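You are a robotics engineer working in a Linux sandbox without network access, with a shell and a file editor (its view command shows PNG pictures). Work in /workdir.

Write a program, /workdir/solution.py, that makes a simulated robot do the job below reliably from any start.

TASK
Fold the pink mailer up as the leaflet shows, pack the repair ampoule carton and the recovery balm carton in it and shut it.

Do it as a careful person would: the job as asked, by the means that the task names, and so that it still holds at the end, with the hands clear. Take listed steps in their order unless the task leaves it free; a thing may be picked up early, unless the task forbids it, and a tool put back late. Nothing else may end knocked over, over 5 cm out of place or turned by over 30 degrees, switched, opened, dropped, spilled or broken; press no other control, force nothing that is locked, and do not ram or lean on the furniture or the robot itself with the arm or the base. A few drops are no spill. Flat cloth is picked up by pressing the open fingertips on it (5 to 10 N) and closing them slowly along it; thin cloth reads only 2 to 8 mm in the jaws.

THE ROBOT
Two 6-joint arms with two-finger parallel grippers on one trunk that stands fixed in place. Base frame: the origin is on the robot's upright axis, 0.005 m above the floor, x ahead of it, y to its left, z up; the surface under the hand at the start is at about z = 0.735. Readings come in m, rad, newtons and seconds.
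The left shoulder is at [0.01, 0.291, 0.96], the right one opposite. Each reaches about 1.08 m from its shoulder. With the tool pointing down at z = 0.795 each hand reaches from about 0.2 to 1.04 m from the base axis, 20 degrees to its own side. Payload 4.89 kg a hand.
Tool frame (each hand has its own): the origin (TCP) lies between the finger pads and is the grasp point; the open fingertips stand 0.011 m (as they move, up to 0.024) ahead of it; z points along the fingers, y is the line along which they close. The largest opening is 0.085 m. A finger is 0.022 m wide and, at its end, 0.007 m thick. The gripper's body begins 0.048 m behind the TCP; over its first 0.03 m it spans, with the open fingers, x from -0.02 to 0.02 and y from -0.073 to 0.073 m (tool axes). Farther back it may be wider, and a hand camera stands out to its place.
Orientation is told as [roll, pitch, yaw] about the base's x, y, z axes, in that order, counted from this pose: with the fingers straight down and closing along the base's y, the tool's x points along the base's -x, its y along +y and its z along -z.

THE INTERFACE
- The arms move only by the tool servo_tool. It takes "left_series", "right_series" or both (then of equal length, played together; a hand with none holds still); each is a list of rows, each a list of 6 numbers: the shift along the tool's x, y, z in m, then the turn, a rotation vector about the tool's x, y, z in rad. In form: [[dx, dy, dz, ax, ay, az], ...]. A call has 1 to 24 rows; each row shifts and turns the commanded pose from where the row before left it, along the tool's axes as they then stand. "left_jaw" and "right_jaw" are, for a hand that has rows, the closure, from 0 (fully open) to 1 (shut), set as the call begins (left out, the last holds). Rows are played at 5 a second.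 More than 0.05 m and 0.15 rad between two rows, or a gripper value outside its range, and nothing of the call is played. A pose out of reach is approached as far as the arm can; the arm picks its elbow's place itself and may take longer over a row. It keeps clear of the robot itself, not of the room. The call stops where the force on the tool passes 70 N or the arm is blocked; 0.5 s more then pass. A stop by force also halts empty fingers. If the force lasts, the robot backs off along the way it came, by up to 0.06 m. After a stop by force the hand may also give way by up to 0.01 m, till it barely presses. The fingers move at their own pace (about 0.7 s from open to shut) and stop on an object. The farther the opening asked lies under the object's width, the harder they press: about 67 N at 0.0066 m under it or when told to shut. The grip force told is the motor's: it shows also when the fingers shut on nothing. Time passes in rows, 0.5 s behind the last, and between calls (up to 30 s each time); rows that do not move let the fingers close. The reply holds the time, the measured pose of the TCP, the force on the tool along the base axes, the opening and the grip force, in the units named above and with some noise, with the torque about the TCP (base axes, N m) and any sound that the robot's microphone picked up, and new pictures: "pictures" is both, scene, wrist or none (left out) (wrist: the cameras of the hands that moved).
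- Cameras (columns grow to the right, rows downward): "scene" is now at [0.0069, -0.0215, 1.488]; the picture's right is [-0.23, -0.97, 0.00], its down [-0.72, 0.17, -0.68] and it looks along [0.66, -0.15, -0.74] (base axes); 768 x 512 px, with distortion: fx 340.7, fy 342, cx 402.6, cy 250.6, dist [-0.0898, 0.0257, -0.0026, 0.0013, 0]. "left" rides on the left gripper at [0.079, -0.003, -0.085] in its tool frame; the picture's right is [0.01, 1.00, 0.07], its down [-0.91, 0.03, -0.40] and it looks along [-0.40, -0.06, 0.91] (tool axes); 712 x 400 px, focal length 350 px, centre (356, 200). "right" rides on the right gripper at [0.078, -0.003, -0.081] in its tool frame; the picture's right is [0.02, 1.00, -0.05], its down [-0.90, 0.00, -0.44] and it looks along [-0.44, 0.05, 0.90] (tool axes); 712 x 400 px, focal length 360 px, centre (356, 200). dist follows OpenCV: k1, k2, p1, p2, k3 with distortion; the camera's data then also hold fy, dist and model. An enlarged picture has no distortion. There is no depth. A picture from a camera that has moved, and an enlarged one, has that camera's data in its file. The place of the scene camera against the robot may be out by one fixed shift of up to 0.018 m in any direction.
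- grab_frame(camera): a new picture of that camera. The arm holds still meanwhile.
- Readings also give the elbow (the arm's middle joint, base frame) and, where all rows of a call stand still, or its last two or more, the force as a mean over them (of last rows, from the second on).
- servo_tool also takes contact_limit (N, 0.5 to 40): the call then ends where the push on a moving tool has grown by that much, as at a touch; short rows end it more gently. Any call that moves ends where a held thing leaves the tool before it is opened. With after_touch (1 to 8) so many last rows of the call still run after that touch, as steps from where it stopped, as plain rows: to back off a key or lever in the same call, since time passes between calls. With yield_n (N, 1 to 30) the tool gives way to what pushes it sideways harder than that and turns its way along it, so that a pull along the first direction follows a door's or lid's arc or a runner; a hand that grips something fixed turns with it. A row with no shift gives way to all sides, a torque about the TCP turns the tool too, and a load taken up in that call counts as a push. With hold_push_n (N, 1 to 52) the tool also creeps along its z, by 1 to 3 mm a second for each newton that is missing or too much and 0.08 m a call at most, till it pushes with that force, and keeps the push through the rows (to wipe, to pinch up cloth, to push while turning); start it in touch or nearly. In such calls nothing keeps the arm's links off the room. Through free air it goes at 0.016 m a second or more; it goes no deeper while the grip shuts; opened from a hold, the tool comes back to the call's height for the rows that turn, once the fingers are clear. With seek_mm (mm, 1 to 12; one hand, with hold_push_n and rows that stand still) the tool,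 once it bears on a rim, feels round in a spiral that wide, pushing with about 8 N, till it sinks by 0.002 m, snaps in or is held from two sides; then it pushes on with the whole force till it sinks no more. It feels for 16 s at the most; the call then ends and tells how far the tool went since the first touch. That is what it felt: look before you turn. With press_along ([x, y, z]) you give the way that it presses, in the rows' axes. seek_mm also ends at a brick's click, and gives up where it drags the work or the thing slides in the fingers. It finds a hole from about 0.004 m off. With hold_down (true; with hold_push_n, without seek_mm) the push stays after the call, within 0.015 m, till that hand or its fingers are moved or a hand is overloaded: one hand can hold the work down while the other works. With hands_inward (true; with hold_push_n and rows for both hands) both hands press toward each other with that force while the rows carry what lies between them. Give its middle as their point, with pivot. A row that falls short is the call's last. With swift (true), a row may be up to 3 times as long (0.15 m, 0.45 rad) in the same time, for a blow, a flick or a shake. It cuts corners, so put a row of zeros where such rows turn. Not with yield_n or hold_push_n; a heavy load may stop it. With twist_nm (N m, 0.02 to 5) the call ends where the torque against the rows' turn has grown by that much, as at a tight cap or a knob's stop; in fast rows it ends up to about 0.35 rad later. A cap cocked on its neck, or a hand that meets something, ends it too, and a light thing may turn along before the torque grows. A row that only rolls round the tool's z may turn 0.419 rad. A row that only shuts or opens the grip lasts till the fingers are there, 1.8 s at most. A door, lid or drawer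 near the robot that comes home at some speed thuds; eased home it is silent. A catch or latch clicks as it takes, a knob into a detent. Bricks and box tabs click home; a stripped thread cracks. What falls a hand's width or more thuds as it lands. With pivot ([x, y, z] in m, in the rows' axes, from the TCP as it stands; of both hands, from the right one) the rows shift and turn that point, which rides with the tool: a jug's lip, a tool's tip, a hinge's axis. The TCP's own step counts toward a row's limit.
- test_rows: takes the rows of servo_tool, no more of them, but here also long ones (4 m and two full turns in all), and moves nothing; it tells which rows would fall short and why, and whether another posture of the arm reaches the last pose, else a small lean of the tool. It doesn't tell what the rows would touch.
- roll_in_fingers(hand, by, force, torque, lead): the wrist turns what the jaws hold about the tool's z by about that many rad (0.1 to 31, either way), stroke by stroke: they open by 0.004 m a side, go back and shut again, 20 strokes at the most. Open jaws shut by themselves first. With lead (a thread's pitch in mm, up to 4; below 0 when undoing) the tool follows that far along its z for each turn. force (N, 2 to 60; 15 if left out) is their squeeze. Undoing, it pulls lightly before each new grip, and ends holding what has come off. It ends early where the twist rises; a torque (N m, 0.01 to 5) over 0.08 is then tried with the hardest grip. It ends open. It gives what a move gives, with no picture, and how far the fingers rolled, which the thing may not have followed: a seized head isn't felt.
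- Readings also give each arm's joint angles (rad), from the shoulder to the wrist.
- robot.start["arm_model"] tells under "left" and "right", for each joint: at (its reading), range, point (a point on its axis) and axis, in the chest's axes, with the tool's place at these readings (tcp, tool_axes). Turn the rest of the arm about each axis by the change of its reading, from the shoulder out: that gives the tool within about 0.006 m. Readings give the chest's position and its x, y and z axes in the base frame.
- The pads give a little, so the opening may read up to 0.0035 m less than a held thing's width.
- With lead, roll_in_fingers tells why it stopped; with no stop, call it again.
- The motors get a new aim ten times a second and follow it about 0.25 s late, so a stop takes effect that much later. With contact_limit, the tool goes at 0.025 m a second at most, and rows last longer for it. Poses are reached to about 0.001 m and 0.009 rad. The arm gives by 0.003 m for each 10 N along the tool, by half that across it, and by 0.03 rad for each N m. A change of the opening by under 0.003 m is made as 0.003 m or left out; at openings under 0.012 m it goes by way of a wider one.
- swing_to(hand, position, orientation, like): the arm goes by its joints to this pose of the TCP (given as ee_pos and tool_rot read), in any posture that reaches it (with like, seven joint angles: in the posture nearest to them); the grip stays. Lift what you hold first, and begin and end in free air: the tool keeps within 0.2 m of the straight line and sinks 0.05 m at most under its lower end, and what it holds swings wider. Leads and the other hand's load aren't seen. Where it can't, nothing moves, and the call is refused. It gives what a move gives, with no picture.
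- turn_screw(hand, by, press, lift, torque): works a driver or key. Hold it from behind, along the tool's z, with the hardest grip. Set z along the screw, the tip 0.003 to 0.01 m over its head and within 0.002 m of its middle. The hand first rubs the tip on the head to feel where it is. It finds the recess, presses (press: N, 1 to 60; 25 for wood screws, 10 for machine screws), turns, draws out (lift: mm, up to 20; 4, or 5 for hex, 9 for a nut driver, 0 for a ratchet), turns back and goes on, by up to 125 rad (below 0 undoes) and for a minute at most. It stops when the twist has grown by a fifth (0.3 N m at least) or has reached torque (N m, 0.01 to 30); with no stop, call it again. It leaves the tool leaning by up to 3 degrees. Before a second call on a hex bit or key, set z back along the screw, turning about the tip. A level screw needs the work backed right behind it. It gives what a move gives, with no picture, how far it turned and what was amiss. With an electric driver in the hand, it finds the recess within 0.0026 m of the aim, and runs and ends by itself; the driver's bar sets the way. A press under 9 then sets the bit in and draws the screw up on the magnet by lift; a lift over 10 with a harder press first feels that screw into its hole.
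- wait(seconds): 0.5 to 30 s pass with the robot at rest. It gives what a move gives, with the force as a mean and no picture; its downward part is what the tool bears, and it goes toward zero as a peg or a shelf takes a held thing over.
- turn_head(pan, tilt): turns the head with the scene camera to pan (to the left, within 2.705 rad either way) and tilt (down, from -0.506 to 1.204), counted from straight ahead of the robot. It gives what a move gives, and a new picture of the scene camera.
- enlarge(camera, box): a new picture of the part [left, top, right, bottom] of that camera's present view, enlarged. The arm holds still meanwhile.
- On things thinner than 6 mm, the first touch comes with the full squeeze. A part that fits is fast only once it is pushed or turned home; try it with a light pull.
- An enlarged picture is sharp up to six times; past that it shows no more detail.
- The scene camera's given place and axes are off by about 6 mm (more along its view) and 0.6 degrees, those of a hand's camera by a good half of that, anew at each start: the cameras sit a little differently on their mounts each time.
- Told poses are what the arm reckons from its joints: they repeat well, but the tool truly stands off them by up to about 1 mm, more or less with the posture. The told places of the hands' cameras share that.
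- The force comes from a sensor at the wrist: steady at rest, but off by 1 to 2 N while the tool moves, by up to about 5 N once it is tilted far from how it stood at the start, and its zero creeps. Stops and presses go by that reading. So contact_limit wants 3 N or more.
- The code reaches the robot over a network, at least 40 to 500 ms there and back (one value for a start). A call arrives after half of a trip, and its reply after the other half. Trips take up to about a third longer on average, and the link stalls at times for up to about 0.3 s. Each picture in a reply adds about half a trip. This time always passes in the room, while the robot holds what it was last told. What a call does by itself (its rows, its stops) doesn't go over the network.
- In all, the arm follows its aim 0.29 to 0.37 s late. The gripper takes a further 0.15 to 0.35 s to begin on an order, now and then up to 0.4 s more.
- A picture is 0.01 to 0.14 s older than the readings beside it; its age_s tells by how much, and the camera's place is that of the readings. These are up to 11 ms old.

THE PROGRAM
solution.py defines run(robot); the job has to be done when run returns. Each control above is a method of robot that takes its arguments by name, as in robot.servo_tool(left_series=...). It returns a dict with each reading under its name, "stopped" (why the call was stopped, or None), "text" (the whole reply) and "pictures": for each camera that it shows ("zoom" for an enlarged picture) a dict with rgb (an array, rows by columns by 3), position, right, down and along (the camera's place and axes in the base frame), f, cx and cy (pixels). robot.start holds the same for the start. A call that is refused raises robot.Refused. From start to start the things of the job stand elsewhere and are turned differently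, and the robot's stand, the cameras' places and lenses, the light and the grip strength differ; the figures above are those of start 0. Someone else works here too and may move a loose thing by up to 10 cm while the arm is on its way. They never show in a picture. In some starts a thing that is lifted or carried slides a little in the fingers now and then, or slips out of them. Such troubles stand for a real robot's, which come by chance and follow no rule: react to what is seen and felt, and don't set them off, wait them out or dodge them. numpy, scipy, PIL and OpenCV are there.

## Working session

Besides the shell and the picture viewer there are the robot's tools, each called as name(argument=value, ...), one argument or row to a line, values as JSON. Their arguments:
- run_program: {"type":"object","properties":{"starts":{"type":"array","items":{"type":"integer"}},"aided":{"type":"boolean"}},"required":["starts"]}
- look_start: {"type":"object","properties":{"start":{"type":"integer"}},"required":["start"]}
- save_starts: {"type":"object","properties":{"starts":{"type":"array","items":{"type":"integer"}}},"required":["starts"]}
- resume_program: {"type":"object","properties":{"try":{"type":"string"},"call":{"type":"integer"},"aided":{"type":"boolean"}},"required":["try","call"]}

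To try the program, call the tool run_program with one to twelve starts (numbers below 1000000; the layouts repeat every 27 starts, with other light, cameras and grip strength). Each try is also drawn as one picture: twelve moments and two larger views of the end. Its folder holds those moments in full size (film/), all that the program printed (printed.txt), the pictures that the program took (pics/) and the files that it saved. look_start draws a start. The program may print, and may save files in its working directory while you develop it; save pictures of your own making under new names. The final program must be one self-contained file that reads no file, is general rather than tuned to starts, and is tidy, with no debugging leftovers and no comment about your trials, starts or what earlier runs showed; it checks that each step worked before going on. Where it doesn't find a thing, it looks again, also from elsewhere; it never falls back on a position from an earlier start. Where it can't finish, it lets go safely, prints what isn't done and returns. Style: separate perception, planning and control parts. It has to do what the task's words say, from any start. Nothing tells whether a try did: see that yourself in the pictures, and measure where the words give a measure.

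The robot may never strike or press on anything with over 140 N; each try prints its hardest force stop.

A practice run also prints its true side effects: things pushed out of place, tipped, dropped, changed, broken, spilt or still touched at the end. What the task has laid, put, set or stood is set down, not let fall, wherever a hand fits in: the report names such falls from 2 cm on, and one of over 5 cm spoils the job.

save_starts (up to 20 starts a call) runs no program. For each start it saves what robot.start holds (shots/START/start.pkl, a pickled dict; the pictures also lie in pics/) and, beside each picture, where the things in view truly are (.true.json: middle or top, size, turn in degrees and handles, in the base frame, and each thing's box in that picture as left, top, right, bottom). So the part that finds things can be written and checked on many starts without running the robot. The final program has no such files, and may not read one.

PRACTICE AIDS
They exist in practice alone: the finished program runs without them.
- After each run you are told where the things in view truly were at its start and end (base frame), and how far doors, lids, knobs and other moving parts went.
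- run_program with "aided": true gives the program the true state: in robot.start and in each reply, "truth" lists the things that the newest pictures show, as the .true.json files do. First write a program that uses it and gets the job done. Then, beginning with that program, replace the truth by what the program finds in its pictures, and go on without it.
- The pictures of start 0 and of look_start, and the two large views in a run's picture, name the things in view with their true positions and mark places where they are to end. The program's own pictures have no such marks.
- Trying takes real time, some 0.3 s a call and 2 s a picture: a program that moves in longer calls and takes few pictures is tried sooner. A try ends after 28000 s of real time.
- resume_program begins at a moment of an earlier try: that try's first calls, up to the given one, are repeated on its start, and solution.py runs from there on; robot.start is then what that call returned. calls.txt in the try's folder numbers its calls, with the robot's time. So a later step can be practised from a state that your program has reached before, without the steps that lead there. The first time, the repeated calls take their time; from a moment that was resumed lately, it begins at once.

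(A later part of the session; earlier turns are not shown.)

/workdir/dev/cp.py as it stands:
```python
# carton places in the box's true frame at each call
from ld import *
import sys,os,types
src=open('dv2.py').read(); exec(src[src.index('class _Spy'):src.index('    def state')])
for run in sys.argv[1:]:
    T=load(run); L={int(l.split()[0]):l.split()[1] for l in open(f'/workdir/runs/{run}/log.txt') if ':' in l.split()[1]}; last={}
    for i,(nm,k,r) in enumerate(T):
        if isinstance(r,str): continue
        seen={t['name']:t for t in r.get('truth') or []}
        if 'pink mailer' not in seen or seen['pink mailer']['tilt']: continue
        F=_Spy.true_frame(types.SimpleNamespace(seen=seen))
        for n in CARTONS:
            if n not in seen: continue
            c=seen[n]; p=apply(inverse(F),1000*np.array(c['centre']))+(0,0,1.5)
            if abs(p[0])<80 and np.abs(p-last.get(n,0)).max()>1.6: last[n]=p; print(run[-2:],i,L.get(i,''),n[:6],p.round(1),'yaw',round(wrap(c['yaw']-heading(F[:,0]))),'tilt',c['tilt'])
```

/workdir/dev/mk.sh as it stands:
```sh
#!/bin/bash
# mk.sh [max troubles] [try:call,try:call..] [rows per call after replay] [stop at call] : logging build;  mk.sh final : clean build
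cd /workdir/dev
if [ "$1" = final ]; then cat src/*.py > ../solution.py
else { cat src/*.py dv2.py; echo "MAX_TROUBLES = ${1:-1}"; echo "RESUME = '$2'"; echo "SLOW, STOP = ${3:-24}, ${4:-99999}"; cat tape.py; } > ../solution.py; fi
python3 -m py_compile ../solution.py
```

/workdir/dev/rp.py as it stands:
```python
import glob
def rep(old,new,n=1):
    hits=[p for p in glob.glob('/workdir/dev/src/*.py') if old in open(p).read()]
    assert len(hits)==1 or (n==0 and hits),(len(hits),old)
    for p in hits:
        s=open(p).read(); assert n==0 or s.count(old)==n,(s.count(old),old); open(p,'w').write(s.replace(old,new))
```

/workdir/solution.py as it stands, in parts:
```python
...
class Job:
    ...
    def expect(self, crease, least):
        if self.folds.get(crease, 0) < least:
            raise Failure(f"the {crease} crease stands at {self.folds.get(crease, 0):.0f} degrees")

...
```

resume_program(
  try="078_start55",
  call=195,
  aided=true,
)

```text
start 55: the program ran to its end; ended at 563 s after 52 calls; force stops 0; side effects: care box lid is still touched; care box left dust is still touched; picture: runs/080_start55/film.png
truly, at the start (base frame, m): pink mailer middle [0.778, 0.111, 0.744], turned -73.0 degrees; repair ampoule carton middle [0.782, 0.454, 0.752], turned -56.0 degrees; pink mailer inside top [0.782, 0.112, 0.745], turned -73.0 degrees; recovery balm carton middle [0.91, -0.185, 0.752], turned -84.0 degrees; pink mailer right front ear middle [0.729, -0.02, 0.744], turned to -0.0 degrees (shut 90.0, open 0.0); pink mailer right inner wall middle [0.833, -0.073, 0.744], turned to 0.0 degrees (shut 90.0, open 0.0); pink mailer right wall top middle [0.823, -0.04, 0.744], turned to 0.0 degrees (shut 90.0, open 0.0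); pink mailer right outer wall middle [0.813, -0.007, 0.744], turned to -0.0 degrees (shut 90.0, open 0.0); pink mailer left front ear middle [0.666, 0.193, 0.744], turned to -0.0 degrees (shut 90.0, open 0.0); pink mailer left inner wall middle [0.724, 0.294, 0.744], turned to 0.0 degrees (shut 90.0, open 0.0); pink mailer front wall middle [0.697, 0.086, 0.744], turned to 0.0 degrees (shut 90.0, open 0.0); pink mailer left wall top middle [0.734, 0.262, 0.744], turned to 0.0 degrees (shut 90.0, open 0.0); pink mailer left outer wall middle [0.744, 0.228, 0.744], turned to -0.0 degrees (shut 90.0, open 0.0); pink mailer right back ear middle [0.891, 0.028, 0.744], turned to 0.0 degrees (shut 90.0, open 0.0)
truly, at the end (base frame, m): pink mailer middle [0.735, 0.072, 0.744], turned -77.0 degrees; repair ampoule carton middle [0.76, 0.084, 0.755], turned -166.0 degrees; pink mailer inside top [0.739, 0.073, 0.745], turned -77.0 degrees; recovery balm carton middle [0.718, 0.06, 0.755], turned 14.0 degrees; pink mailer left lid wing middle [0.764, 0.184, 0.859], turned to -0.0 degrees (shut 90.0, open 0.0); pink mailer lid middle [0.788, 0.085, 0.859], turned to 0.6 degrees (shut 90.0, open 0.0); pink mailer tuck flap middle [0.787, 0.084, 0.939], turned to 1.2 degrees (shut 90.0, open 0.0); pink mailer left wall top middle [0.714, 0.157, 0.806], turned to 93.7 degrees (shut 90.0, open 0.0); pink mailer right lid wing middle [0.812, -0.015, 0.859], turned to -1.4 degrees (shut 90.0, open 0.0); pink mailer left back ear middle [0.744, 0.164, 0.774], turned to 89.5 degrees (shut 90.0, open 0.0); pink mailer left inner wall middle [0.715, 0.153, 0.775], turned to 85.6 degrees (shut 90.0, open 0.0); pink mailer left outer wall middle [0.714, 0.16, 0.775], turned to 89.6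 degrees (shut 90.0, open 0.0); pink mailer back wall middle [0.788, 0.085, 0.775], turned to 89.5 degrees (shut 90.0, open 0.0); pink mailer left front ear middle [0.685, 0.15, 0.774], turned to 89.5 degrees (shut 90.0, open 0.0); pink mailer front wall middle [0.682, 0.059, 0.775], turned to 89.5 degrees (shut 90.0, open 0.0); pink mailer right wall top middle [0.755, -0.013, 0.807], turned to 89.0 degrees (shut 90.0, open 0.0)
truly, parts that move: pink mailer right front ear turns from 90 (shut) to 0 (open) degrees: -0 at the start, -0 to -0 on the way, -0 at the end; pink mailer right inner wall turns from 90 (shut) to 0 (open) degrees: 0 at the start, 0 to 90.3 on the way, 90.3 at the end; pink mailer right wall top turns from 90 (shut) to 0 (open) degrees: 0 at the start, 0 to 89 on the way, 89 at the end; pink mailer right outer wall turns from 90 (shut) to 0 (open) degrees: -0 at the start, -0 to 90.4 on the way, 89.6 at the end; pink mailer left front ear turns from 90 (shut) to 0 (open) degrees: -0 at the start, -0 to 90 on the way, 89.5 at the end; pink mailer left inner wall turns from 90 (shut) to 0 (open) degrees: 0 at the start, 0 to 85.6 on the way, 85.6 at the end; pink mailer front wall turns from 90 (shut) to 0 (open) degrees: 0 at the start, 0 to 89.8 on the way, 89.5 at the end; pink mailer left wall top turns from 90 (shut) to 0 (open) degrees: 0 at the start, 0 to 93.8 on the way, 93.7 at the end
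```

resume_program(
  try="077_start17",
  call=197,
  aided=true,
)

```text
start 17: the program ran to its end; ended at 605 s after 50 calls; force stops 0; side effects: none; picture: runs/081_start17/film.png
truly, at the start (base frame, m): pink mailer middle [0.724, 0.033, 0.733], turned -50.0 degrees; repair ampoule carton middle [0.72, 0.389, 0.742], turned -77.0 degrees; pink mailer inside top [0.727, 0.035, 0.735], turned -50.0 degrees; recovery balm carton middle [0.864, -0.208, 0.742], turned -70.0 degrees; pink mailer left inner wall middle [0.601, 0.179, 0.733], turned to 0.0 degrees (shut 90.0, open 0.0); pink mailer left wall top middle [0.623, 0.153, 0.733], turned to 0.0 degrees (shut 90.0, open 0.0); pink mailer left outer wall middle [0.645, 0.127, 0.733], turned to -0.0 degrees (shut 90.0, open 0.0); pink mailer left back ear middle [0.717, 0.172, 0.733], turned to 0.0 degrees (shut 90.0, open 0.0); pink mailer left lid wing middle [0.788, 0.22, 0.733], turned to 0.0 degrees (shut 90.0, open 0.0); pink mailer left front ear middle [0.588, 0.064, 0.733], turned to -0.0 degrees (shut 90.0, open 0.0); pink mailer right front ear middle [0.731, -0.107, 0.733], turned to -0.0 degrees (shut 90.0, open 0.0); pink mailer back wall middle [0.789, 0.088, 0.733], turned to -0.0 degrees (shut 90.0, open 0.0); pink mailer front wall middle [0.658, -0.022, 0.733], turned to 0.0 degrees (shut 90.0, open 0.0); pink mailer lid middle [0.854, 0.141, 0.733], turned to -0.0 degrees (shut 90.0, open 0.0); pink mailer right outer wall middle [0.802, -0.061, 0.733], turned to -0.0 degrees (shut 90.0, open 0.0); pink mailer tuck flap middle [0.915, 0.193, 0.733], turned to -0.0 degrees (shut 90.0, open 0.0)
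truly, at the end (base frame, m): pink mailer middle [0.659, 0.031, 0.733], turned -81.0 degrees; repair ampoule carton middle [0.686, 0.041, 0.745], turned -171.0 degrees; pink mailer inside top [0.663, 0.032, 0.735], turned -81.0 degrees; recovery balm carton middle [0.642, 0.025, 0.745], turned 9.0 degrees; pink mailer left lid wing middle [0.698, 0.142, 0.849], turned to -0.2 degrees (shut 90.0, open 0.0); pink mailer right lid wing middle [0.732, -0.061, 0.849], turned to -1.4 degrees (shut 90.0, open 0.0); pink mailer tuck flap middle [0.716, 0.041, 0.929], turned to 1.2 degrees (shut 90.0, open 0.0); pink mailer left wall top middle [0.645, 0.118, 0.796], turned to 93.1 degrees (shut 90.0, open 0.0); pink mailer lid middle [0.715, 0.04, 0.849], turned to -1.2 degrees (shut 90.0, open 0.0); pink mailer left back ear middle [0.675, 0.122, 0.764], turned to 89.5 degrees (shut 90.0, open 0.0); pink mailer left outer wall middle [0.644, 0.121, 0.765], turned to 89.6 degrees (shut 90.0, open 0.0); pink mailer left inner wall middle [0.645, 0.114, 0.765], turned to 86.3 degrees (shut 90.0, open 0.0); pink mailer right wall top middle [0.673, -0.055, 0.797], turned to 87.0 degrees (shut 90.0, open 0.0); pink mailer left front ear middle [0.615, 0.113, 0.764], turned to 89.5 degrees (shut 90.0, open 0.0); pink mailer right back ear middle [0.703, -0.05, 0.764], turned to 89.5 degrees (shut 90.0, open 0.0); pink mailer right outer wall middle [0.674, -0.059, 0.765], turned to 89.6 degrees (shut 90.0, open 0.0)
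truly, parts that move: pink mailer left inner wall turns from 90 (shut) to 0 (open) degrees: 0 at the start, 0 to 110 on the way, 86.3 at the end; pink mailer left wall top turns from 90 (shut) to 0 (open) degrees: 0 at the start, 0 to 98.2 on the way, 93.1 at the end; pink mailer left outer wall turns from 90 (shut) to 0 (open) degrees: -0 at the start, -0.1 to 93.5 on the way, 89.6 at the end; pink mailer left back ear turns from 90 (shut) to 0 (open) degrees: 0 at the start, 0 to 140.7 on the way, 89.5 at the end; pink mailer left lid wing turns from 90 (shut) to 0 (open) degrees: 0 at the start, -0.2 to 9 on the way, -0.2 at the end; pink mailer left front ear turns from 90 (shut) to 0 (open) degrees: -0 at the start, -0 to 146.6 on the way, 89.5 at the end; pink mailer right front ear turns from 90 (shut) to 0 (open) degrees: -0 at the start, -0 to 140.5 on the way, 89.5 at the end; pink mailer back wall turns from 90 (shut) to 0 (open) degrees: -0 at the start, -0.6 to 102.7 on the way, 89.3 at the end
```

```bash
cd /workdir/dev; for r in 080_start55 081_start17; do python3 cp.py $r; grep -E "lay_in:(13|14|20)|TROUB" ../runs/$r/log.txt | cut -c1-120; done
```

```text
55 204 lay_in:11 repair [ -3.3 -25.8  97.5] yaw -99 tilt 18
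55 205 lay_in:13 repair [ -4.3 -13.1  70.5] yaw -99 tilt 18
55 206 lay_in:14 repair [ -4.4 -13.3  25.5] yaw -92 tilt 17
55 207 lay_in:20 repair [ -7.2 -12.4  12.5] yaw -92 tilt 0
55 214 ttle_cartons:3 repair [-5.6 27.5 12.5] yaw -90 tilt 0
55 230 lay_in:11 recove [ 60.  -41.1 105.5] yaw 96 tilt 14
55 231 lay_in:11 recove [  2.9 -30.2  98.5] yaw 99 tilt 18
55 232 lay_in:13 recove [  4.1 -17.1  71.5] yaw 99 tilt 18
55 233 lay_in:14 recove [  3.3 -18.3  27.5] yaw 93 tilt 17
55 234 lay_in:20 recove [  3.3 -19.1  25.5] yaw 93 tilt 16
55 235 lay_in:21 recove [  7.3 -19.8  12.5] yaw 92 tilt 0
205 lay_in:13 l0,0,0 w49  @1,-1,1 y-0.2 
206 lay_in:14 l0,0,0 w49  @1,0,1 y-0.2 
207 lay_in:20 l0,0,0 w55  @0,-2,1 y-0.2 
232 lay_in:13 r0,-1,0 w42  @0,-1,1 y-0.1 
233 lay_in:14 r1,0,0 w42  @1,2,1 y-0.4 
234 lay_in:20 r0,1,0 w48  @1,-1,1 y-0.5 
17 205 lay_in:11 repair [-33.9 -39.2  95.5] yaw -95 tilt 16
17 206 lay_in:11 repair [ -6.9 -23.5  88.5] yaw -96 tilt 16
17 207 lay_in:13 repair [ -7.  -12.3  60.5] yaw -96 tilt 17
17 208 lay_in:14 repair [ -5.  -12.6  20.5] yaw -90 tilt 8
17 209 lay_in:20 repair [ -6.2 -12.8  13.5] yaw -90 tilt 0
17 216 ttle_cartons:3 repair [-6.1 28.5 13.5] yaw -90 tilt 0
17 232 lay_in:11 recove [  1.1 -46.9 111.5] yaw 99 tilt 18
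17 233 lay_in:11 recove [  1.1 -29.7 100.5] yaw 99 tilt 18
17 234 lay_in:13 recove [  1.3 -17.5  73.5] yaw 99 tilt 18
17 235 lay_in:14 recove [  1.3 -17.5  28.5] yaw 92 tilt 17
17 236 lay_in:20 recove [  3.5 -18.5  13.5] yaw 90 tilt 0
207 lay_in:13 l0,0,-1 w48  @0,-1,0 y-0.2 
208 lay_in:14 l0,0,1 w48  @0,-1,0 y-0.2 
209 lay_in:20 l0,0,1 w54  @-1,-3,0 y0.2 
234 lay_in:13 r0,0,-1 w43  @0,-1,0 y0.1 
235 lay_in:14 r0,-1,-1 w43  @0,0,0 y0.1 
236 lay_in:20 r0,0,-1 w49  @0,-4,0 y-1.0 
```

```bash
cd /workdir/dev; python3 -c "
from rp import rep
rep('self.expect(\"lid\", 84)','self.expect(\"lid\", 86)')"; ./mk.sh final; cp -r src old/src_082; cp ../solution.py old/final_082.py; python3 -m pyflakes ../solution.py 2>&1 | head; tail -22 ../solution.py
```

```text
python3.13: No module named pyflakes
        self.look_at_lid()
        self.expect("lid", 86)


def run(robot):
    job = Job(robot)
    steps = list(job.steps())
    for index, (name, step) in enumerate(steps):
        for attempt in range(5):
            try:
                if attempt and index:
                    job.look_after_trouble()
                step()
                break
            except (Failure, robot.Refused) as trouble:
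                print(f"Trouble trying to {name}: {trouble}")
                with suppress(Failure, robot.Refused):
                    job.withdraw()
        else:
            print("Not done: " + "; ".join(name for name, _ in steps[index:]))
            return
    print("The mailer is folded, packed and shut.")
```

run_program(
  starts=[22,23,24,25,26],
)

```text
start 22: the program ran to its end; ended at 791 s after 305 calls; force stops 0; side effects: none; picture: runs/082_start22/film.png
truly, at the start (base frame, m): pink mailer middle [0.67, 0.197, 0.743], turned -59.0 degrees; repair ampoule carton middle [0.722, 0.498, 0.751], turned -59.0 degrees; pink mailer inside top [0.673, 0.199, 0.745], turned -59.0 degrees; recovery balm carton middle [0.855, -0.095, 0.75], turned -93.0 degrees; pink mailer left inner wall middle [0.572, 0.362, 0.743], turned to 0.0 degrees (shut 90.0, open 0.0); pink mailer left wall top middle [0.589, 0.333, 0.743], turned to 0.0 degrees (shut 90.0, open 0.0); pink mailer left outer wall middle [0.607, 0.303, 0.743], turned to -0.0 degrees (shut 90.0, open 0.0); pink mailer left back ear middle [0.685, 0.336, 0.743], turned to 0.0 degrees (shut 90.0, open 0.0); pink mailer left front ear middle [0.54, 0.25, 0.743], turned to -0.0 degrees (shut 90.0, open 0.0); pink mailer left lid wing middle [0.763, 0.372, 0.743], turned to 0.0 degrees (shut 90.0, open 0.0); pink mailer back wall middle [0.743, 0.241, 0.743], turned to -0.0 degrees (shut 90.0, open 0.0); pink mailer front wall middle [0.596, 0.154, 0.743], turned to 0.0 degrees (shut 90.0, open 0.0); pink mailer lid middle [0.815, 0.284, 0.743], turned to -0.0 degrees (shut 90.0, open 0.0)
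truly, at the end (base frame, m): pink mailer middle [0.663, 0.137, 0.743], turned -75.0 degrees; pink mailer right wall top middle [0.685, 0.052, 0.806], turned to 93.2 degrees (shut 90.0, open 0.0); pink mailer left wall top middle [0.64, 0.221, 0.806], turned to 93.3 degrees (shut 90.0, open 0.0); pink mailer left front ear middle [0.611, 0.213, 0.773], turned to 89.5 degrees (shut 90.0, open 0.0); pink mailer right outer wall middle [0.686, 0.049, 0.775], turned to 89.6 degrees (shut 90.0, open 0.0); pink mailer left outer wall middle [0.639, 0.225, 0.775], turned to 89.6 degrees (shut 90.0, open 0.0); pink mailer right inner wall middle [0.684, 0.056, 0.775], turned to 86.2 degrees (shut 90.0, open 0.0); pink mailer left inner wall middle [0.641, 0.218, 0.775], turned to 86.0 degrees (shut 90.0, open 0.0); pink mailer right lid wing middle [0.684, 0.063, 0.781], turned to 97.7 degrees (shut 90.0, open 0.0); pink mailer left lid wing middle [0.644, 0.211, 0.781], turned to 97.3 degrees (shut 90.0, open 0.0); blue plug middle [0.936, -0.286, 0.748], turned 99.0 degrees; pink mailer lid middle [0.663, 0.137, 0.804], turned to 91.5 degrees (shut 90.0, open 0.0); yellow plug middle [0.957, -0.265, 0.748], turned 99.0 degrees; pink mailer front wall middle [0.61, 0.123, 0.774], turned to 89.3 degrees (shut 90.0, open 0.0); pink mailer tuck flap middle [0.613, 0.123, 0.773], turned to 88.1 degrees (shut 90.0, open 0.0); blue plug middle [0.941, -0.311, 0.748], turned 97.0 degrees
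truly, parts that move: pink mailer left inner wall turns from 90 (shut) to 0 (open) degrees: 0 at the start, 0 to 109.3 on the way, 86 at the end; pink mailer left wall top turns from 90 (shut) to 0 (open) degrees: 0 at the start, 0 to 98.8 on the way, 93.3 at the end; pink mailer left outer wall turns from 90 (shut) to 0 (open) degrees: -0 at the start, -0.1 to 92.5 on the way, 89.6 at the end; pink mailer left back ear turns from 90 (shut) to 0 (open) degrees: 0 at the start, 0 to 140.9 on the way, 89.5 at the end; pink mailer left front ear turns from 90 (shut) to 0 (open) degrees: -0 at the start, -0 to 143.6 on the way, 89.5 at the end; pink mailer left lid wing turns from 90 (shut) to 0 (open) degrees: 0 at the start, -0.6 to 172 on the way, 97.3 at the end; pink mailer back wall turns from 90 (shut) to 0 (open) degrees: -0 at the start, -0.5 to 103.1 on the way, 91 at the end; pink mailer front wall turns from 90 (shut) to 0 (open) degrees: 0 at the start, -3.1 to 90.5 on the way, 89.3 at the end
The mailer is folded, packed and shut.

start 23: the program ran to its end; ended at 671 s after 315 calls; force stops 0; side effects: none; picture: runs/082_start23/film.png
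truly, at the start (base frame, m): pink mailer middle [0.736, 0.114, 0.748], turned -77.0 degrees; repair ampoule carton middle [0.745, 0.427, 0.756], turned -87.0 degrees; pink mailer inside top [0.74, 0.115, 0.75], turned -77.0 degrees; recovery balm carton middle [0.754, -0.249, 0.757], turned -97.0 degrees; pink mailer left front ear middle [0.63, 0.204, 0.748], turned to -0.0 degrees (shut 90.0, open 0.0); pink mailer left inner wall middle [0.694, 0.301, 0.748], turned to 0.0 degrees (shut 90.0, open 0.0); pink mailer left wall top middle [0.702, 0.267, 0.748], turned to 0.0 degrees (shut 90.0, open 0.0); pink mailer left outer wall middle [0.709, 0.233, 0.748], turned to -0.0 degrees (shut 90.0, open 0.0); pink mailer front wall middle [0.653, 0.095, 0.748], turned to 0.0 degrees (shut 90.0, open 0.0); pink mailer left back ear middle [0.794, 0.241, 0.748], turned to 0.0 degrees (shut 90.0, open 0.0); pink mailer right front ear middle [0.679, -0.013, 0.748], turned to -0.0 degrees (shut 90.0, open 0.0); pink mailer right inner wall middle [0.778, -0.073, 0.748], turned to 0.0 degrees (shut 90.0, open 0.0); pink mailer right wall top middle [0.771, -0.04, 0.748], turned to 0.0 degrees (shut 90.0, open 0.0); pink mailer back wall middle [0.82, 0.133, 0.748], turned to -0.0 degrees (shut 90.0, open 0.0); pink mailer right outer wall middle [0.763, -0.006, 0.748], turned to -0.0 degrees (shut 90.0, open 0.0); pink mailer left lid wing middle [0.879, 0.251, 0.748], turned to 0.0 degrees (shut 90.0, open 0.0)
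truly, at the end (base frame, m): pink mailer middle [0.666, 0.056, 0.748], turned -92.0 degrees; pink mailer right wall top middle [0.663, -0.031, 0.812], turned to 84.6 degrees (shut 90.0, open 0.0); pink mailer left wall top middle [0.668, 0.144, 0.812], turned to 87.1 degrees (shut 90.0, open 0.0); pink mailer right front ear middle [0.632, -0.03, 0.779], turned to 89.5 degrees (shut 90.0, open 0.0); pink mailer right outer wall middle [0.663, -0.035, 0.78], turned to 89.6 degrees (shut 90.0, open 0.0); pink mailer left front ear middle [0.638, 0.145, 0.779], turned to 89.5 degrees (shut 90.0, open 0.0); pink mailer left outer wall middle [0.668, 0.147, 0.78], turned to 89.6 degrees (shut 90.0, open 0.0); pink mailer right inner wall middle [0.663, -0.028, 0.781], turned to 95.4 degrees (shut 90.0, open 0.0); pink mailer right lid wing middle [0.664, -0.021, 0.786], turned to 96.0 degrees (shut 90.0, open 0.0); pink mailer left inner wall middle [0.668, 0.14, 0.781], turned to 92.3 degrees (shut 90.0, open 0.0); pink mailer left lid wing middle [0.669, 0.133, 0.786], turned to 96.3 degrees (shut 90.0, open 0.0); pink mailer lid middle [0.666, 0.056, 0.809], turned to 91.4 degrees (shut 90.0, open 0.0); pink mailer front wall middle [0.611, 0.058, 0.78], turned to 89.3 degrees (shut 90.0, open 0.0); pink mailer tuck flap middle [0.614, 0.058, 0.779], turned to 88.2 degrees (shut 90.0, open 0.0); pink mailer back wall middle [0.719, 0.054, 0.78], turned to 91.1 degrees (shut 90.0, open 0.0); red plug middle [0.914, -0.35, 0.754], turned -79.0 degrees
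truly, parts that move: pink mailer left front ear turns from 90 (shut) to 0 (open) degrees: -0 at the start, -0 to 142.1 on the way, 89.5 at the end; pink mailer left inner wall turns from 90 (shut) to 0 (open) degrees: 0 at the start, 0 to 109.3 on the way, 92.3 at the end; pink mailer left wall top turns from 90 (shut) to 0 (open) degrees: 0 at the start, 0 to 99.4 on the way, 87.1 at the end; pink mailer left outer wall turns from 90 (shut) to 0 (open) degrees: -0 at the start, -0.1 to 92.7 on the way, 89.6 at the end; pink mailer front wall turns from 90 (shut) to 0 (open) degrees: 0 at the start, -3.2 to 90.3 on the way, 89.3 at the end; pink mailer left back ear turns from 90 (shut) to 0 (open) degrees: 0 at the start, 0 to 140.2 on the way, 89.5 at the end; pink mailer right front ear turns from 90 (shut) to 0 (open) degrees: -0 at the start, -0 to 142.9 on the way, 89.5 at the end; pink mailer right inner wall turns from 90 (shut) to 0 (open) degrees: 0 at the start, 0 to 110.1 on the way, 95.4 at the end
The mailer is folded, packed and shut.

start 24: the program ran to its end; ended at 660 s after 295 calls; force stops 0; side effects: none; picture: runs/082_start24/film.png
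truly, at the start (base frame, m): pink mailer middle [0.764, 0.175, 0.739], turned -71.0 degrees; repair ampoule carton middle [0.786, 0.491, 0.747], turned -97.0 degrees; pink mailer inside top [0.768, 0.176, 0.741], turned -71.0 degrees; recovery balm carton middle [0.901, -0.111, 0.748], turned -87.0 degrees; pink mailer left front ear middle [0.649, 0.253, 0.739], turned to -0.0 degrees (shut 90.0, open 0.0); pink mailer left inner wall middle [0.702, 0.356, 0.739], turned to 0.0 degrees (shut 90.0, open 0.0); pink mailer left wall top middle [0.713, 0.324, 0.739], turned to 0.0 degrees (shut 90.0, open 0.0); pink mailer right front ear middle [0.721, 0.043, 0.739], turned to -0.0 degrees (shut 90.0, open 0.0); pink mailer left outer wall middle [0.725, 0.291, 0.739], turned to -0.0 degrees (shut 90.0, open 0.0); pink mailer right inner wall middle [0.826, -0.006, 0.739], turned to 0.0 degrees (shut 90.0, open 0.0); pink mailer right wall top middle [0.815, 0.026, 0.739], turned to 0.0 degrees (shut 90.0, open 0.0); pink mailer front wall middle [0.684, 0.147, 0.739], turned to 0.0 degrees (shut 90.0, open 0.0)
truly, at the end (base frame, m): pink mailer middle [0.706, 0.116, 0.739], turned -80.0 degrees; pink mailer right wall top middle [0.721, 0.029, 0.802], turned to 94.3 degrees (shut 90.0, open 0.0); pink mailer left wall top middle [0.69, 0.202, 0.802], turned to 93.4 degrees (shut 90.0, open 0.0); pink mailer right front ear middle [0.691, 0.024, 0.77], turned to 89.5 degrees (shut 90.0, open 0.0); pink mailer right outer wall middle [0.722, 0.026, 0.771], turned to 89.6 degrees (shut 90.0, open 0.0); pink mailer left front ear middle [0.66, 0.197, 0.77], turned to 89.5 degrees (shut 90.0, open 0.0); pink mailer left outer wall middle [0.69, 0.205, 0.771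], turned to 89.6 degrees (shut 90.0, open 0.0); pink mailer right inner wall middle [0.72, 0.033, 0.771], turned to 85.0 degrees (shut 90.0, open 0.0); pink mailer right lid wing middle [0.72, 0.04, 0.777], turned to 95.7 degrees (shut 90.0, open 0.0); pink mailer left inner wall middle [0.691, 0.198, 0.771], turned to 85.9 degrees (shut 90.0, open 0.0); pink mailer left lid wing middle [0.693, 0.192, 0.777], turned to 94.8 degrees (shut 90.0, open 0.0); blue plug middle [0.968, -0.291, 0.744], turned 96.0 degrees; pink mailer lid middle [0.706, 0.116, 0.8], turned to 91.4 degrees (shut 90.0, open 0.0); blue plug middle [0.972, -0.316, 0.744], turned 95.0 degrees; yellow plug middle [0.99, -0.271, 0.744], turned 97.0 degrees; pink mailer front wall middle [0.652, 0.106, 0.77], turned to 89.2 degrees (shut 90.0, open 0.0)
truly, parts that move: pink mailer left front ear turns from 90 (shut) to 0 (open) degrees: -0 at the start, -0 to 140.6 on the way, 89.5 at the end; pink mailer left inner wall turns from 90 (shut) to 0 (open) degrees: 0 at the start, 0 to 105.2 on the way, 85.9 at the end; pink mailer left wall top turns from 90 (shut) to 0 (open) degrees: 0 at the start, 0 to 99.4 on the way, 93.4 at the end; pink mailer right front ear turns from 90 (shut) to 0 (open) degrees: -0 at the start, -0 to 145 on the way, 89.5 at the end; pink mailer left outer wall turns from 90 (shut) to 0 (open) degrees: -0 at the start, -0.1 to 92.7 on the way, 89.6 at the end; pink mailer right inner wall turns from 90 (shut) to 0 (open) degrees: 0 at the start, 0 to 99.4 on the way, 85 at the end; pink mailer right wall top turns from 90 (shut) to 0 (open) degrees: 0 at the start, 0 to 99.5 on the way, 94.3 at the end; pink mailer front wall turns from 90 (shut) to 0 (open) degrees: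 0 at the start, -3.3 to 90.9 on the way, 89.2 at the end
The mailer is folded, packed and shut.

start 25: the program ran to its end; ended at 725 s after 335 calls; force stops 0; side effects: none; picture: runs/082_start25/film.png
truly, at the start (base frame, m): pink mailer middle [0.671, -0.233, 0.734], turned -129.0 degrees; repair ampoule carton middle [0.782, 0.079, 0.742], turned -95.0 degrees; pink mailer inside top [0.674, -0.235, 0.736], turned -129.0 degrees; recovery balm carton middle [0.637, -0.527, 0.743], turned -95.0 degrees; pink mailer right inner wall middle [0.551, -0.382, 0.734], turned to 0.0 degrees (shut 90.0, open 0.0); pink mailer right wall top middle [0.573, -0.355, 0.734], turned to 0.0 degrees (shut 90.0, open 0.0); pink mailer right outer wall middle [0.594, -0.328, 0.734], turned to -0.0 degrees (shut 90.0, open 0.0); pink mailer right back ear middle [0.667, -0.372, 0.734], turned to 0.0 degrees (shut 90.0, open 0.0); pink mailer right front ear middle [0.536, -0.266, 0.734], turned to -0.0 degrees (shut 90.0, open 0.0); pink mailer right lid wing middle [0.739, -0.419, 0.734], turned to 0.0 degrees (shut 90.0, open 0.0); pink mailer left front ear middle [0.676, -0.093, 0.734], turned to -0.0 degrees (shut 90.0, open 0.0); pink mailer back wall middle [0.738, -0.286, 0.734], turned to -0.0 degrees (shut 90.0, open 0.0); pink mailer front wall middle [0.605, -0.179, 0.734], turned to 0.0 degrees (shut 90.0, open 0.0); pink mailer lid middle [0.803, -0.339, 0.734], turned to -0.0 degrees (shut 90.0, open 0.0); pink mailer left outer wall middle [0.748, -0.137, 0.734], turned to -0.0 degrees (shut 90.0, open 0.0); pink mailer left wall top middle [0.77, -0.11, 0.734], turned to 0.0 degrees (shut 90.0, open 0.0)
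truly, at the end (base frame, m): pink mailer middle [0.619, -0.197, 0.734], turned -96.0 degrees; repair ampoule carton middle [0.65, -0.191, 0.745], turned 174.0 degrees; pink mailer inside top [0.623, -0.198, 0.736], turned -96.0 degrees; recovery balm carton middle [0.605, -0.198, 0.746], turned -6.0 degrees; pink mailer left wall top middle [0.629, -0.11, 0.797], turned to 92.6 degrees (shut 90.0, open 0.0); pink mailer right wall top middle [0.61, -0.284, 0.798], turned to 87.3 degrees (shut 90.0, open 0.0); pink mailer left front ear middle [0.599, -0.107, 0.765], turned to 89.5 degrees (shut 90.0, open 0.0); pink mailer left outer wall middle [0.629, -0.107, 0.766], turned to 89.6 degrees (shut 90.0, open 0.0); pink mailer right front ear middle [0.579, -0.281, 0.765], turned to 89.5 degrees (shut 90.0, open 0.0); pink mailer right outer wall middle [0.609, -0.288, 0.766], turned to 89.6 degrees (shut 90.0, open 0.0); pink mailer left inner wall middle [0.629, -0.114, 0.766], turned to 86.8 degrees (shut 90.0, open 0.0); pink mailer right inner wall middle [0.61, -0.281, 0.767], turned to 92.1 degrees (shut 90.0, open 0.0); pink mailer left lid wing middle [0.629, -0.12, 0.772], turned to 94.6 degrees (shut 90.0, open 0.0); pink mailer right lid wing middle [0.612, -0.274, 0.772], turned to 95.5 degrees (shut 90.0, open 0.0); pink mailer right back ear middle [0.639, -0.288, 0.764], turned to 89.5 degrees (shut 90.0, open 0.0); pink mailer lid middle [0.62, -0.197, 0.795], turned to 91.4 degrees (shut 90.0, open 0.0)
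truly, parts that move: pink mailer right inner wall turns from 90 (shut) to 0 (open) degrees: 0 at the start, 0 to 110.1 on the way, 92.1 at the end; pink mailer right wall top turns from 90 (shut) to 0 (open) degrees: 0 at the start, 0 to 99.5 on the way, 87.3 at the end; pink mailer right outer wall turns from 90 (shut) to 0 (open) degrees: -0 at the start, -0.2 to 92.6 on the way, 89.6 at the end; pink mailer right back ear turns from 90 (shut) to 0 (open) degrees: 0 at the start, 0 to 138.2 on the way, 89.5 at the end; pink mailer right front ear turns from 90 (shut) to 0 (open) degrees: -0 at the start, -0 to 143.7 on the way, 89.5 at the end; pink mailer right lid wing turns from 90 (shut) to 0 (open) degrees: 0 at the start, -1.8 to 172 on the way, 95.5 at the end; pink mailer left front ear turns from 90 (shut) to 0 (open) degrees: -0 at the start, -0 to 142.9 on the way, 89.5 at the end; pink mailer back wall turns from 90 (shut) to 0 (open) degrees: -0 at the start, -0.7 to 94.6 on the way, 91.1 at the end
Trouble trying to raise the back wall: the back crease stands at 0 degrees
The mailer is folded, packed and shut.

start 26: the program ran to its end; ended at 744 s after 319 calls; force stops 0; side effects: none; picture: runs/082_start26/film.png
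truly, at the start (base frame, m): pink mailer middle [0.705, 0.136, 0.75], turned -92.0 degrees; repair ampoule carton middle [0.641, 0.4, 0.757], turned -79.0 degrees; pink mailer inside top [0.709, 0.136, 0.751], turned -92.0 degrees; recovery balm carton middle [0.793, -0.174, 0.757], turned -89.0 degrees; pink mailer right inner wall middle [0.7, -0.056, 0.75], turned to 0.0 degrees (shut 90.0, open 0.0); pink mailer right wall top middle [0.701, -0.022, 0.75], turned to 0.0 degrees (shut 90.0, open 0.0); pink mailer right outer wall middle [0.702, 0.013, 0.75], turned to -0.0 degrees (shut 90.0, open 0.0); pink mailer right front ear middle [0.618, 0.027, 0.75], turned to -0.0 degrees (shut 90.0, open 0.0); pink mailer left inner wall middle [0.711, 0.327, 0.75], turned to 0.0 degrees (shut 90.0, open 0.0); pink mailer left wall top middle [0.71, 0.293, 0.75], turned to 0.0 degrees (shut 90.0, open 0.0); pink mailer left front ear middle [0.624, 0.249, 0.75], turned to -0.0 degrees (shut 90.0, open 0.0); pink mailer right back ear middle [0.786, 0.022, 0.75], turned to 0.0 degrees (shut 90.0, open 0.0); pink mailer left outer wall middle [0.709, 0.258, 0.75], turned to -0.0 degrees (shut 90.0, open 0.0); pink mailer right lid wing middle [0.872, 0.029, 0.75], turned to 0.0 degrees (shut 90.0, open 0.0); pink mailer left back ear middle [0.792, 0.245, 0.75], turned to 0.0 degrees (shut 90.0, open 0.0); pink mailer front wall middle [0.62, 0.138, 0.75], turned to 0.0 degrees (shut 90.0, open 0.0)
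truly, at the end (base frame, m): pink mailer middle [0.642, 0.077, 0.75], turned -86.0 degrees; pink mailer right wall top middle [0.648, -0.01, 0.813], turned to 93.1 degrees (shut 90.0, open 0.0); pink mailer left wall top middle [0.636, 0.165, 0.813], turned to 89.2 degrees (shut 90.0, open 0.0); pink mailer right front ear middle [0.618, -0.012, 0.78], turned to 89.5 degrees (shut 90.0, open 0.0); pink mailer left front ear middle [0.606, 0.163, 0.78], turned to 89.5 degrees (shut 90.0, open 0.0); pink mailer left outer wall middle [0.636, 0.168, 0.782], turned to 89.6 degrees (shut 90.0, open 0.0); pink mailer right outer wall middle [0.648, -0.014, 0.782], turned to 89.6 degrees (shut 90.0, open 0.0); pink mailer left inner wall middle [0.637, 0.161, 0.782], turned to 90.1 degrees (shut 90.0, open 0.0); pink mailer right inner wall middle [0.648, -0.007, 0.781], turned to 86.3 degrees (shut 90.0, open 0.0); pink mailer left lid wing middle [0.638, 0.154, 0.787], turned to 95.2 degrees (shut 90.0, open 0.0); pink mailer right lid wing middle [0.649, 0.0, 0.787], turned to 96.2 degrees (shut 90.0, open 0.0); pink mailer lid middle [0.643, 0.077, 0.81], turned to 91.3 degrees (shut 90.0, open 0.0); pink mailer front wall middle [0.588, 0.074, 0.781], turned to 89.2 degrees (shut 90.0, open 0.0); pink mailer tuck flap middle [0.591, 0.074, 0.78], turned to 88.3 degrees (shut 90.0, open 0.0); pink mailer back wall middle [0.696, 0.081, 0.781], turned to 91.2 degrees (shut 90.0, open 0.0); green plug middle [0.996, -0.29, 0.754], turned -72.0 degrees
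truly, parts that move: pink mailer right inner wall turns from 90 (shut) to 0 (open) degrees: 0 at the start, 0 to 111.4 on the way, 86.3 at the end; pink mailer right wall top turns from 90 (shut) to 0 (open) degrees: 0 at the start, 0 to 99.5 on the way, 93.1 at the end; pink mailer right outer wall turns from 90 (shut) to 0 (open) degrees: -0 at the start, -0 to 93.2 on the way, 89.6 at the end; pink mailer right front ear turns from 90 (shut) to 0 (open) degrees: -0 at the start, -0 to 145.5 on the way, 89.5 at the end; pink mailer left inner wall turns from 90 (shut) to 0 (open) degrees: 0 at the start, 0 to 110.6 on the way, 90.1 at the end; pink mailer left wall top turns from 90 (shut) to 0 (open) degrees: 0 at the start, 0 to 94.6 on the way, 89.2 at the end; pink mailer left front ear turns from 90 (shut) to 0 (open) degrees: -0 at the start, -0 to 145.5 on the way, 89.5 at the end; pink mailer right back ear turns from 90 (shut) to 0 (open) degrees: 0 at the start, -0.1 to 142.1 on the way, 89.5 at the end
The mailer is folded, packed and shut.
```

```bash
cd /workdir; ls; ls dev; cmp solution.py dev/old/final_082.py 2>/dev/null || cmp solution.py old/final_082.py; wc solution.py; cat dev/ld.py; ls -d */082* 2>/dev/null
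```

```text
__pycache__
dev
pics
runs
shots
solution.py
start0
cds.py
cev.py
close.pkl
cp.py
ct.py
cv.py
cw.py
dr.py
dr2.py
dry.py
dry2.py
dv.py
dv2.py
e1.py
e2.py
e3.py
e4.py
e5.py
e6.py
edges.pkl
f1.py
f2.py
f3.py
gp.py
gr.py
ik.py
layouts.pkl
ld.py
lg.sh
lib.py
lk.py
lk2.py
lk3.py
lkc.py
lke.py
lkt.py
mk.sh
mont.py
ntc.py
old
r.py
rect.py
rp.py
s1.py
sm.sh
src
st.py
sv.py
t.py
t15.py
t17.py
t20.py
t21.py
t22.py
t23.py
t24.py
t25.py
t26.py
t27.py
t28.py
t29.py
t35.py
t58.py
tape.py
tc.py
top.py
tp.py
x1.py
x2.py
 1580  8498 71147 solution.py
import pickle, json, glob
exec(''.join(open(f).read() for f in sorted(glob.glob('/workdir/dev/src/*.py'))))
np.set_printoptions(suppress=True,precision=2,linewidth=200)
def shot(i):
    s=pickle.load(open(f'/workdir/shots/{i}/start.pkl','rb')); T={}
    for c in ('left','right','scene'): T.update({t['name']:t for t in json.load(open(f'/workdir/shots/{i}/pics/000_{c}.true.json'))['things']})
    m=T['pink mailer']; return s,T,shift(*1000*np.array(m['centre'])-(0,0,2))@turn(Z,m['yaw'])
def sheet(ims, cols):
    ims=[np.clip(i if i.ndim==3 else np.dstack([i]*3),0,255).astype('u1') for i in ims]
    h=max(i.shape[0] for i in ims); w=max(i.shape[1] for i in ims)
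    ims=[np.pad(i,((0,h+2-i.shape[0]),(0,w+2-i.shape[1]),(0,0))) for i in ims]; ims+=[0*ims[0]]*(-len(ims)%cols)
    cv2.imwrite('/workdir/pics/m.png',np.vstack([np.hstack(ims[k:k+cols]) for k in range(0,len(ims),cols)])[...,::-1])
def load(run):
    f=open(glob.glob(f'/workdir/runs/{run}/tape.pkl')[0],'rb'); out=[('start',{},pickle.load(f))]
    try:
        while 1: out.append(pickle.load(f))
    except EOFError: return out
def views(T):
    return [View(p, 'scene' if c=='zoom' else c) for n,k,r in T[1:] if not isinstance(r,str) for c,p in (r.get('pictures') or {}).items()]
def draw(v,F,folds):
    im=np.ascontiguousarray(v.rgb.astype('u1'))
    for f in faces(folds,eye_in(v,F)): cv2.polylines(im,[(v.project(apply(F,f))*16).astype('i4')],True,(0,90,255),1,cv2.LINE_AA,4)
    return im
def truth(r,n): return next((t for t in r.get('truth',[]) if t['name']==n),None)
def tframe(r): m=truth(r,'pink mailer'); return shift(*1000*np.array(m['centre'])-(0,0,2))@turn(Z,m['yaw'])
def pic(run,name):
    d=f'/workdir/runs/{run}/pics/{name}'; p=json.load(open(d+'.json')); p['rgb']=cv2.imread(d+'.png')[...,::-1]; c=name.split('_')[1]
    return View(p,'scene' if c=='zoom' else c)
def pics(run): return [f.split('/')[-1][:-4] for f in sorted(glob.glob(f'/workdir/runs/{run}/pics/*.png'))]
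runs/082_start22
runs/082_start23
runs/082_start24
runs/082_start25
runs/082_start26
```

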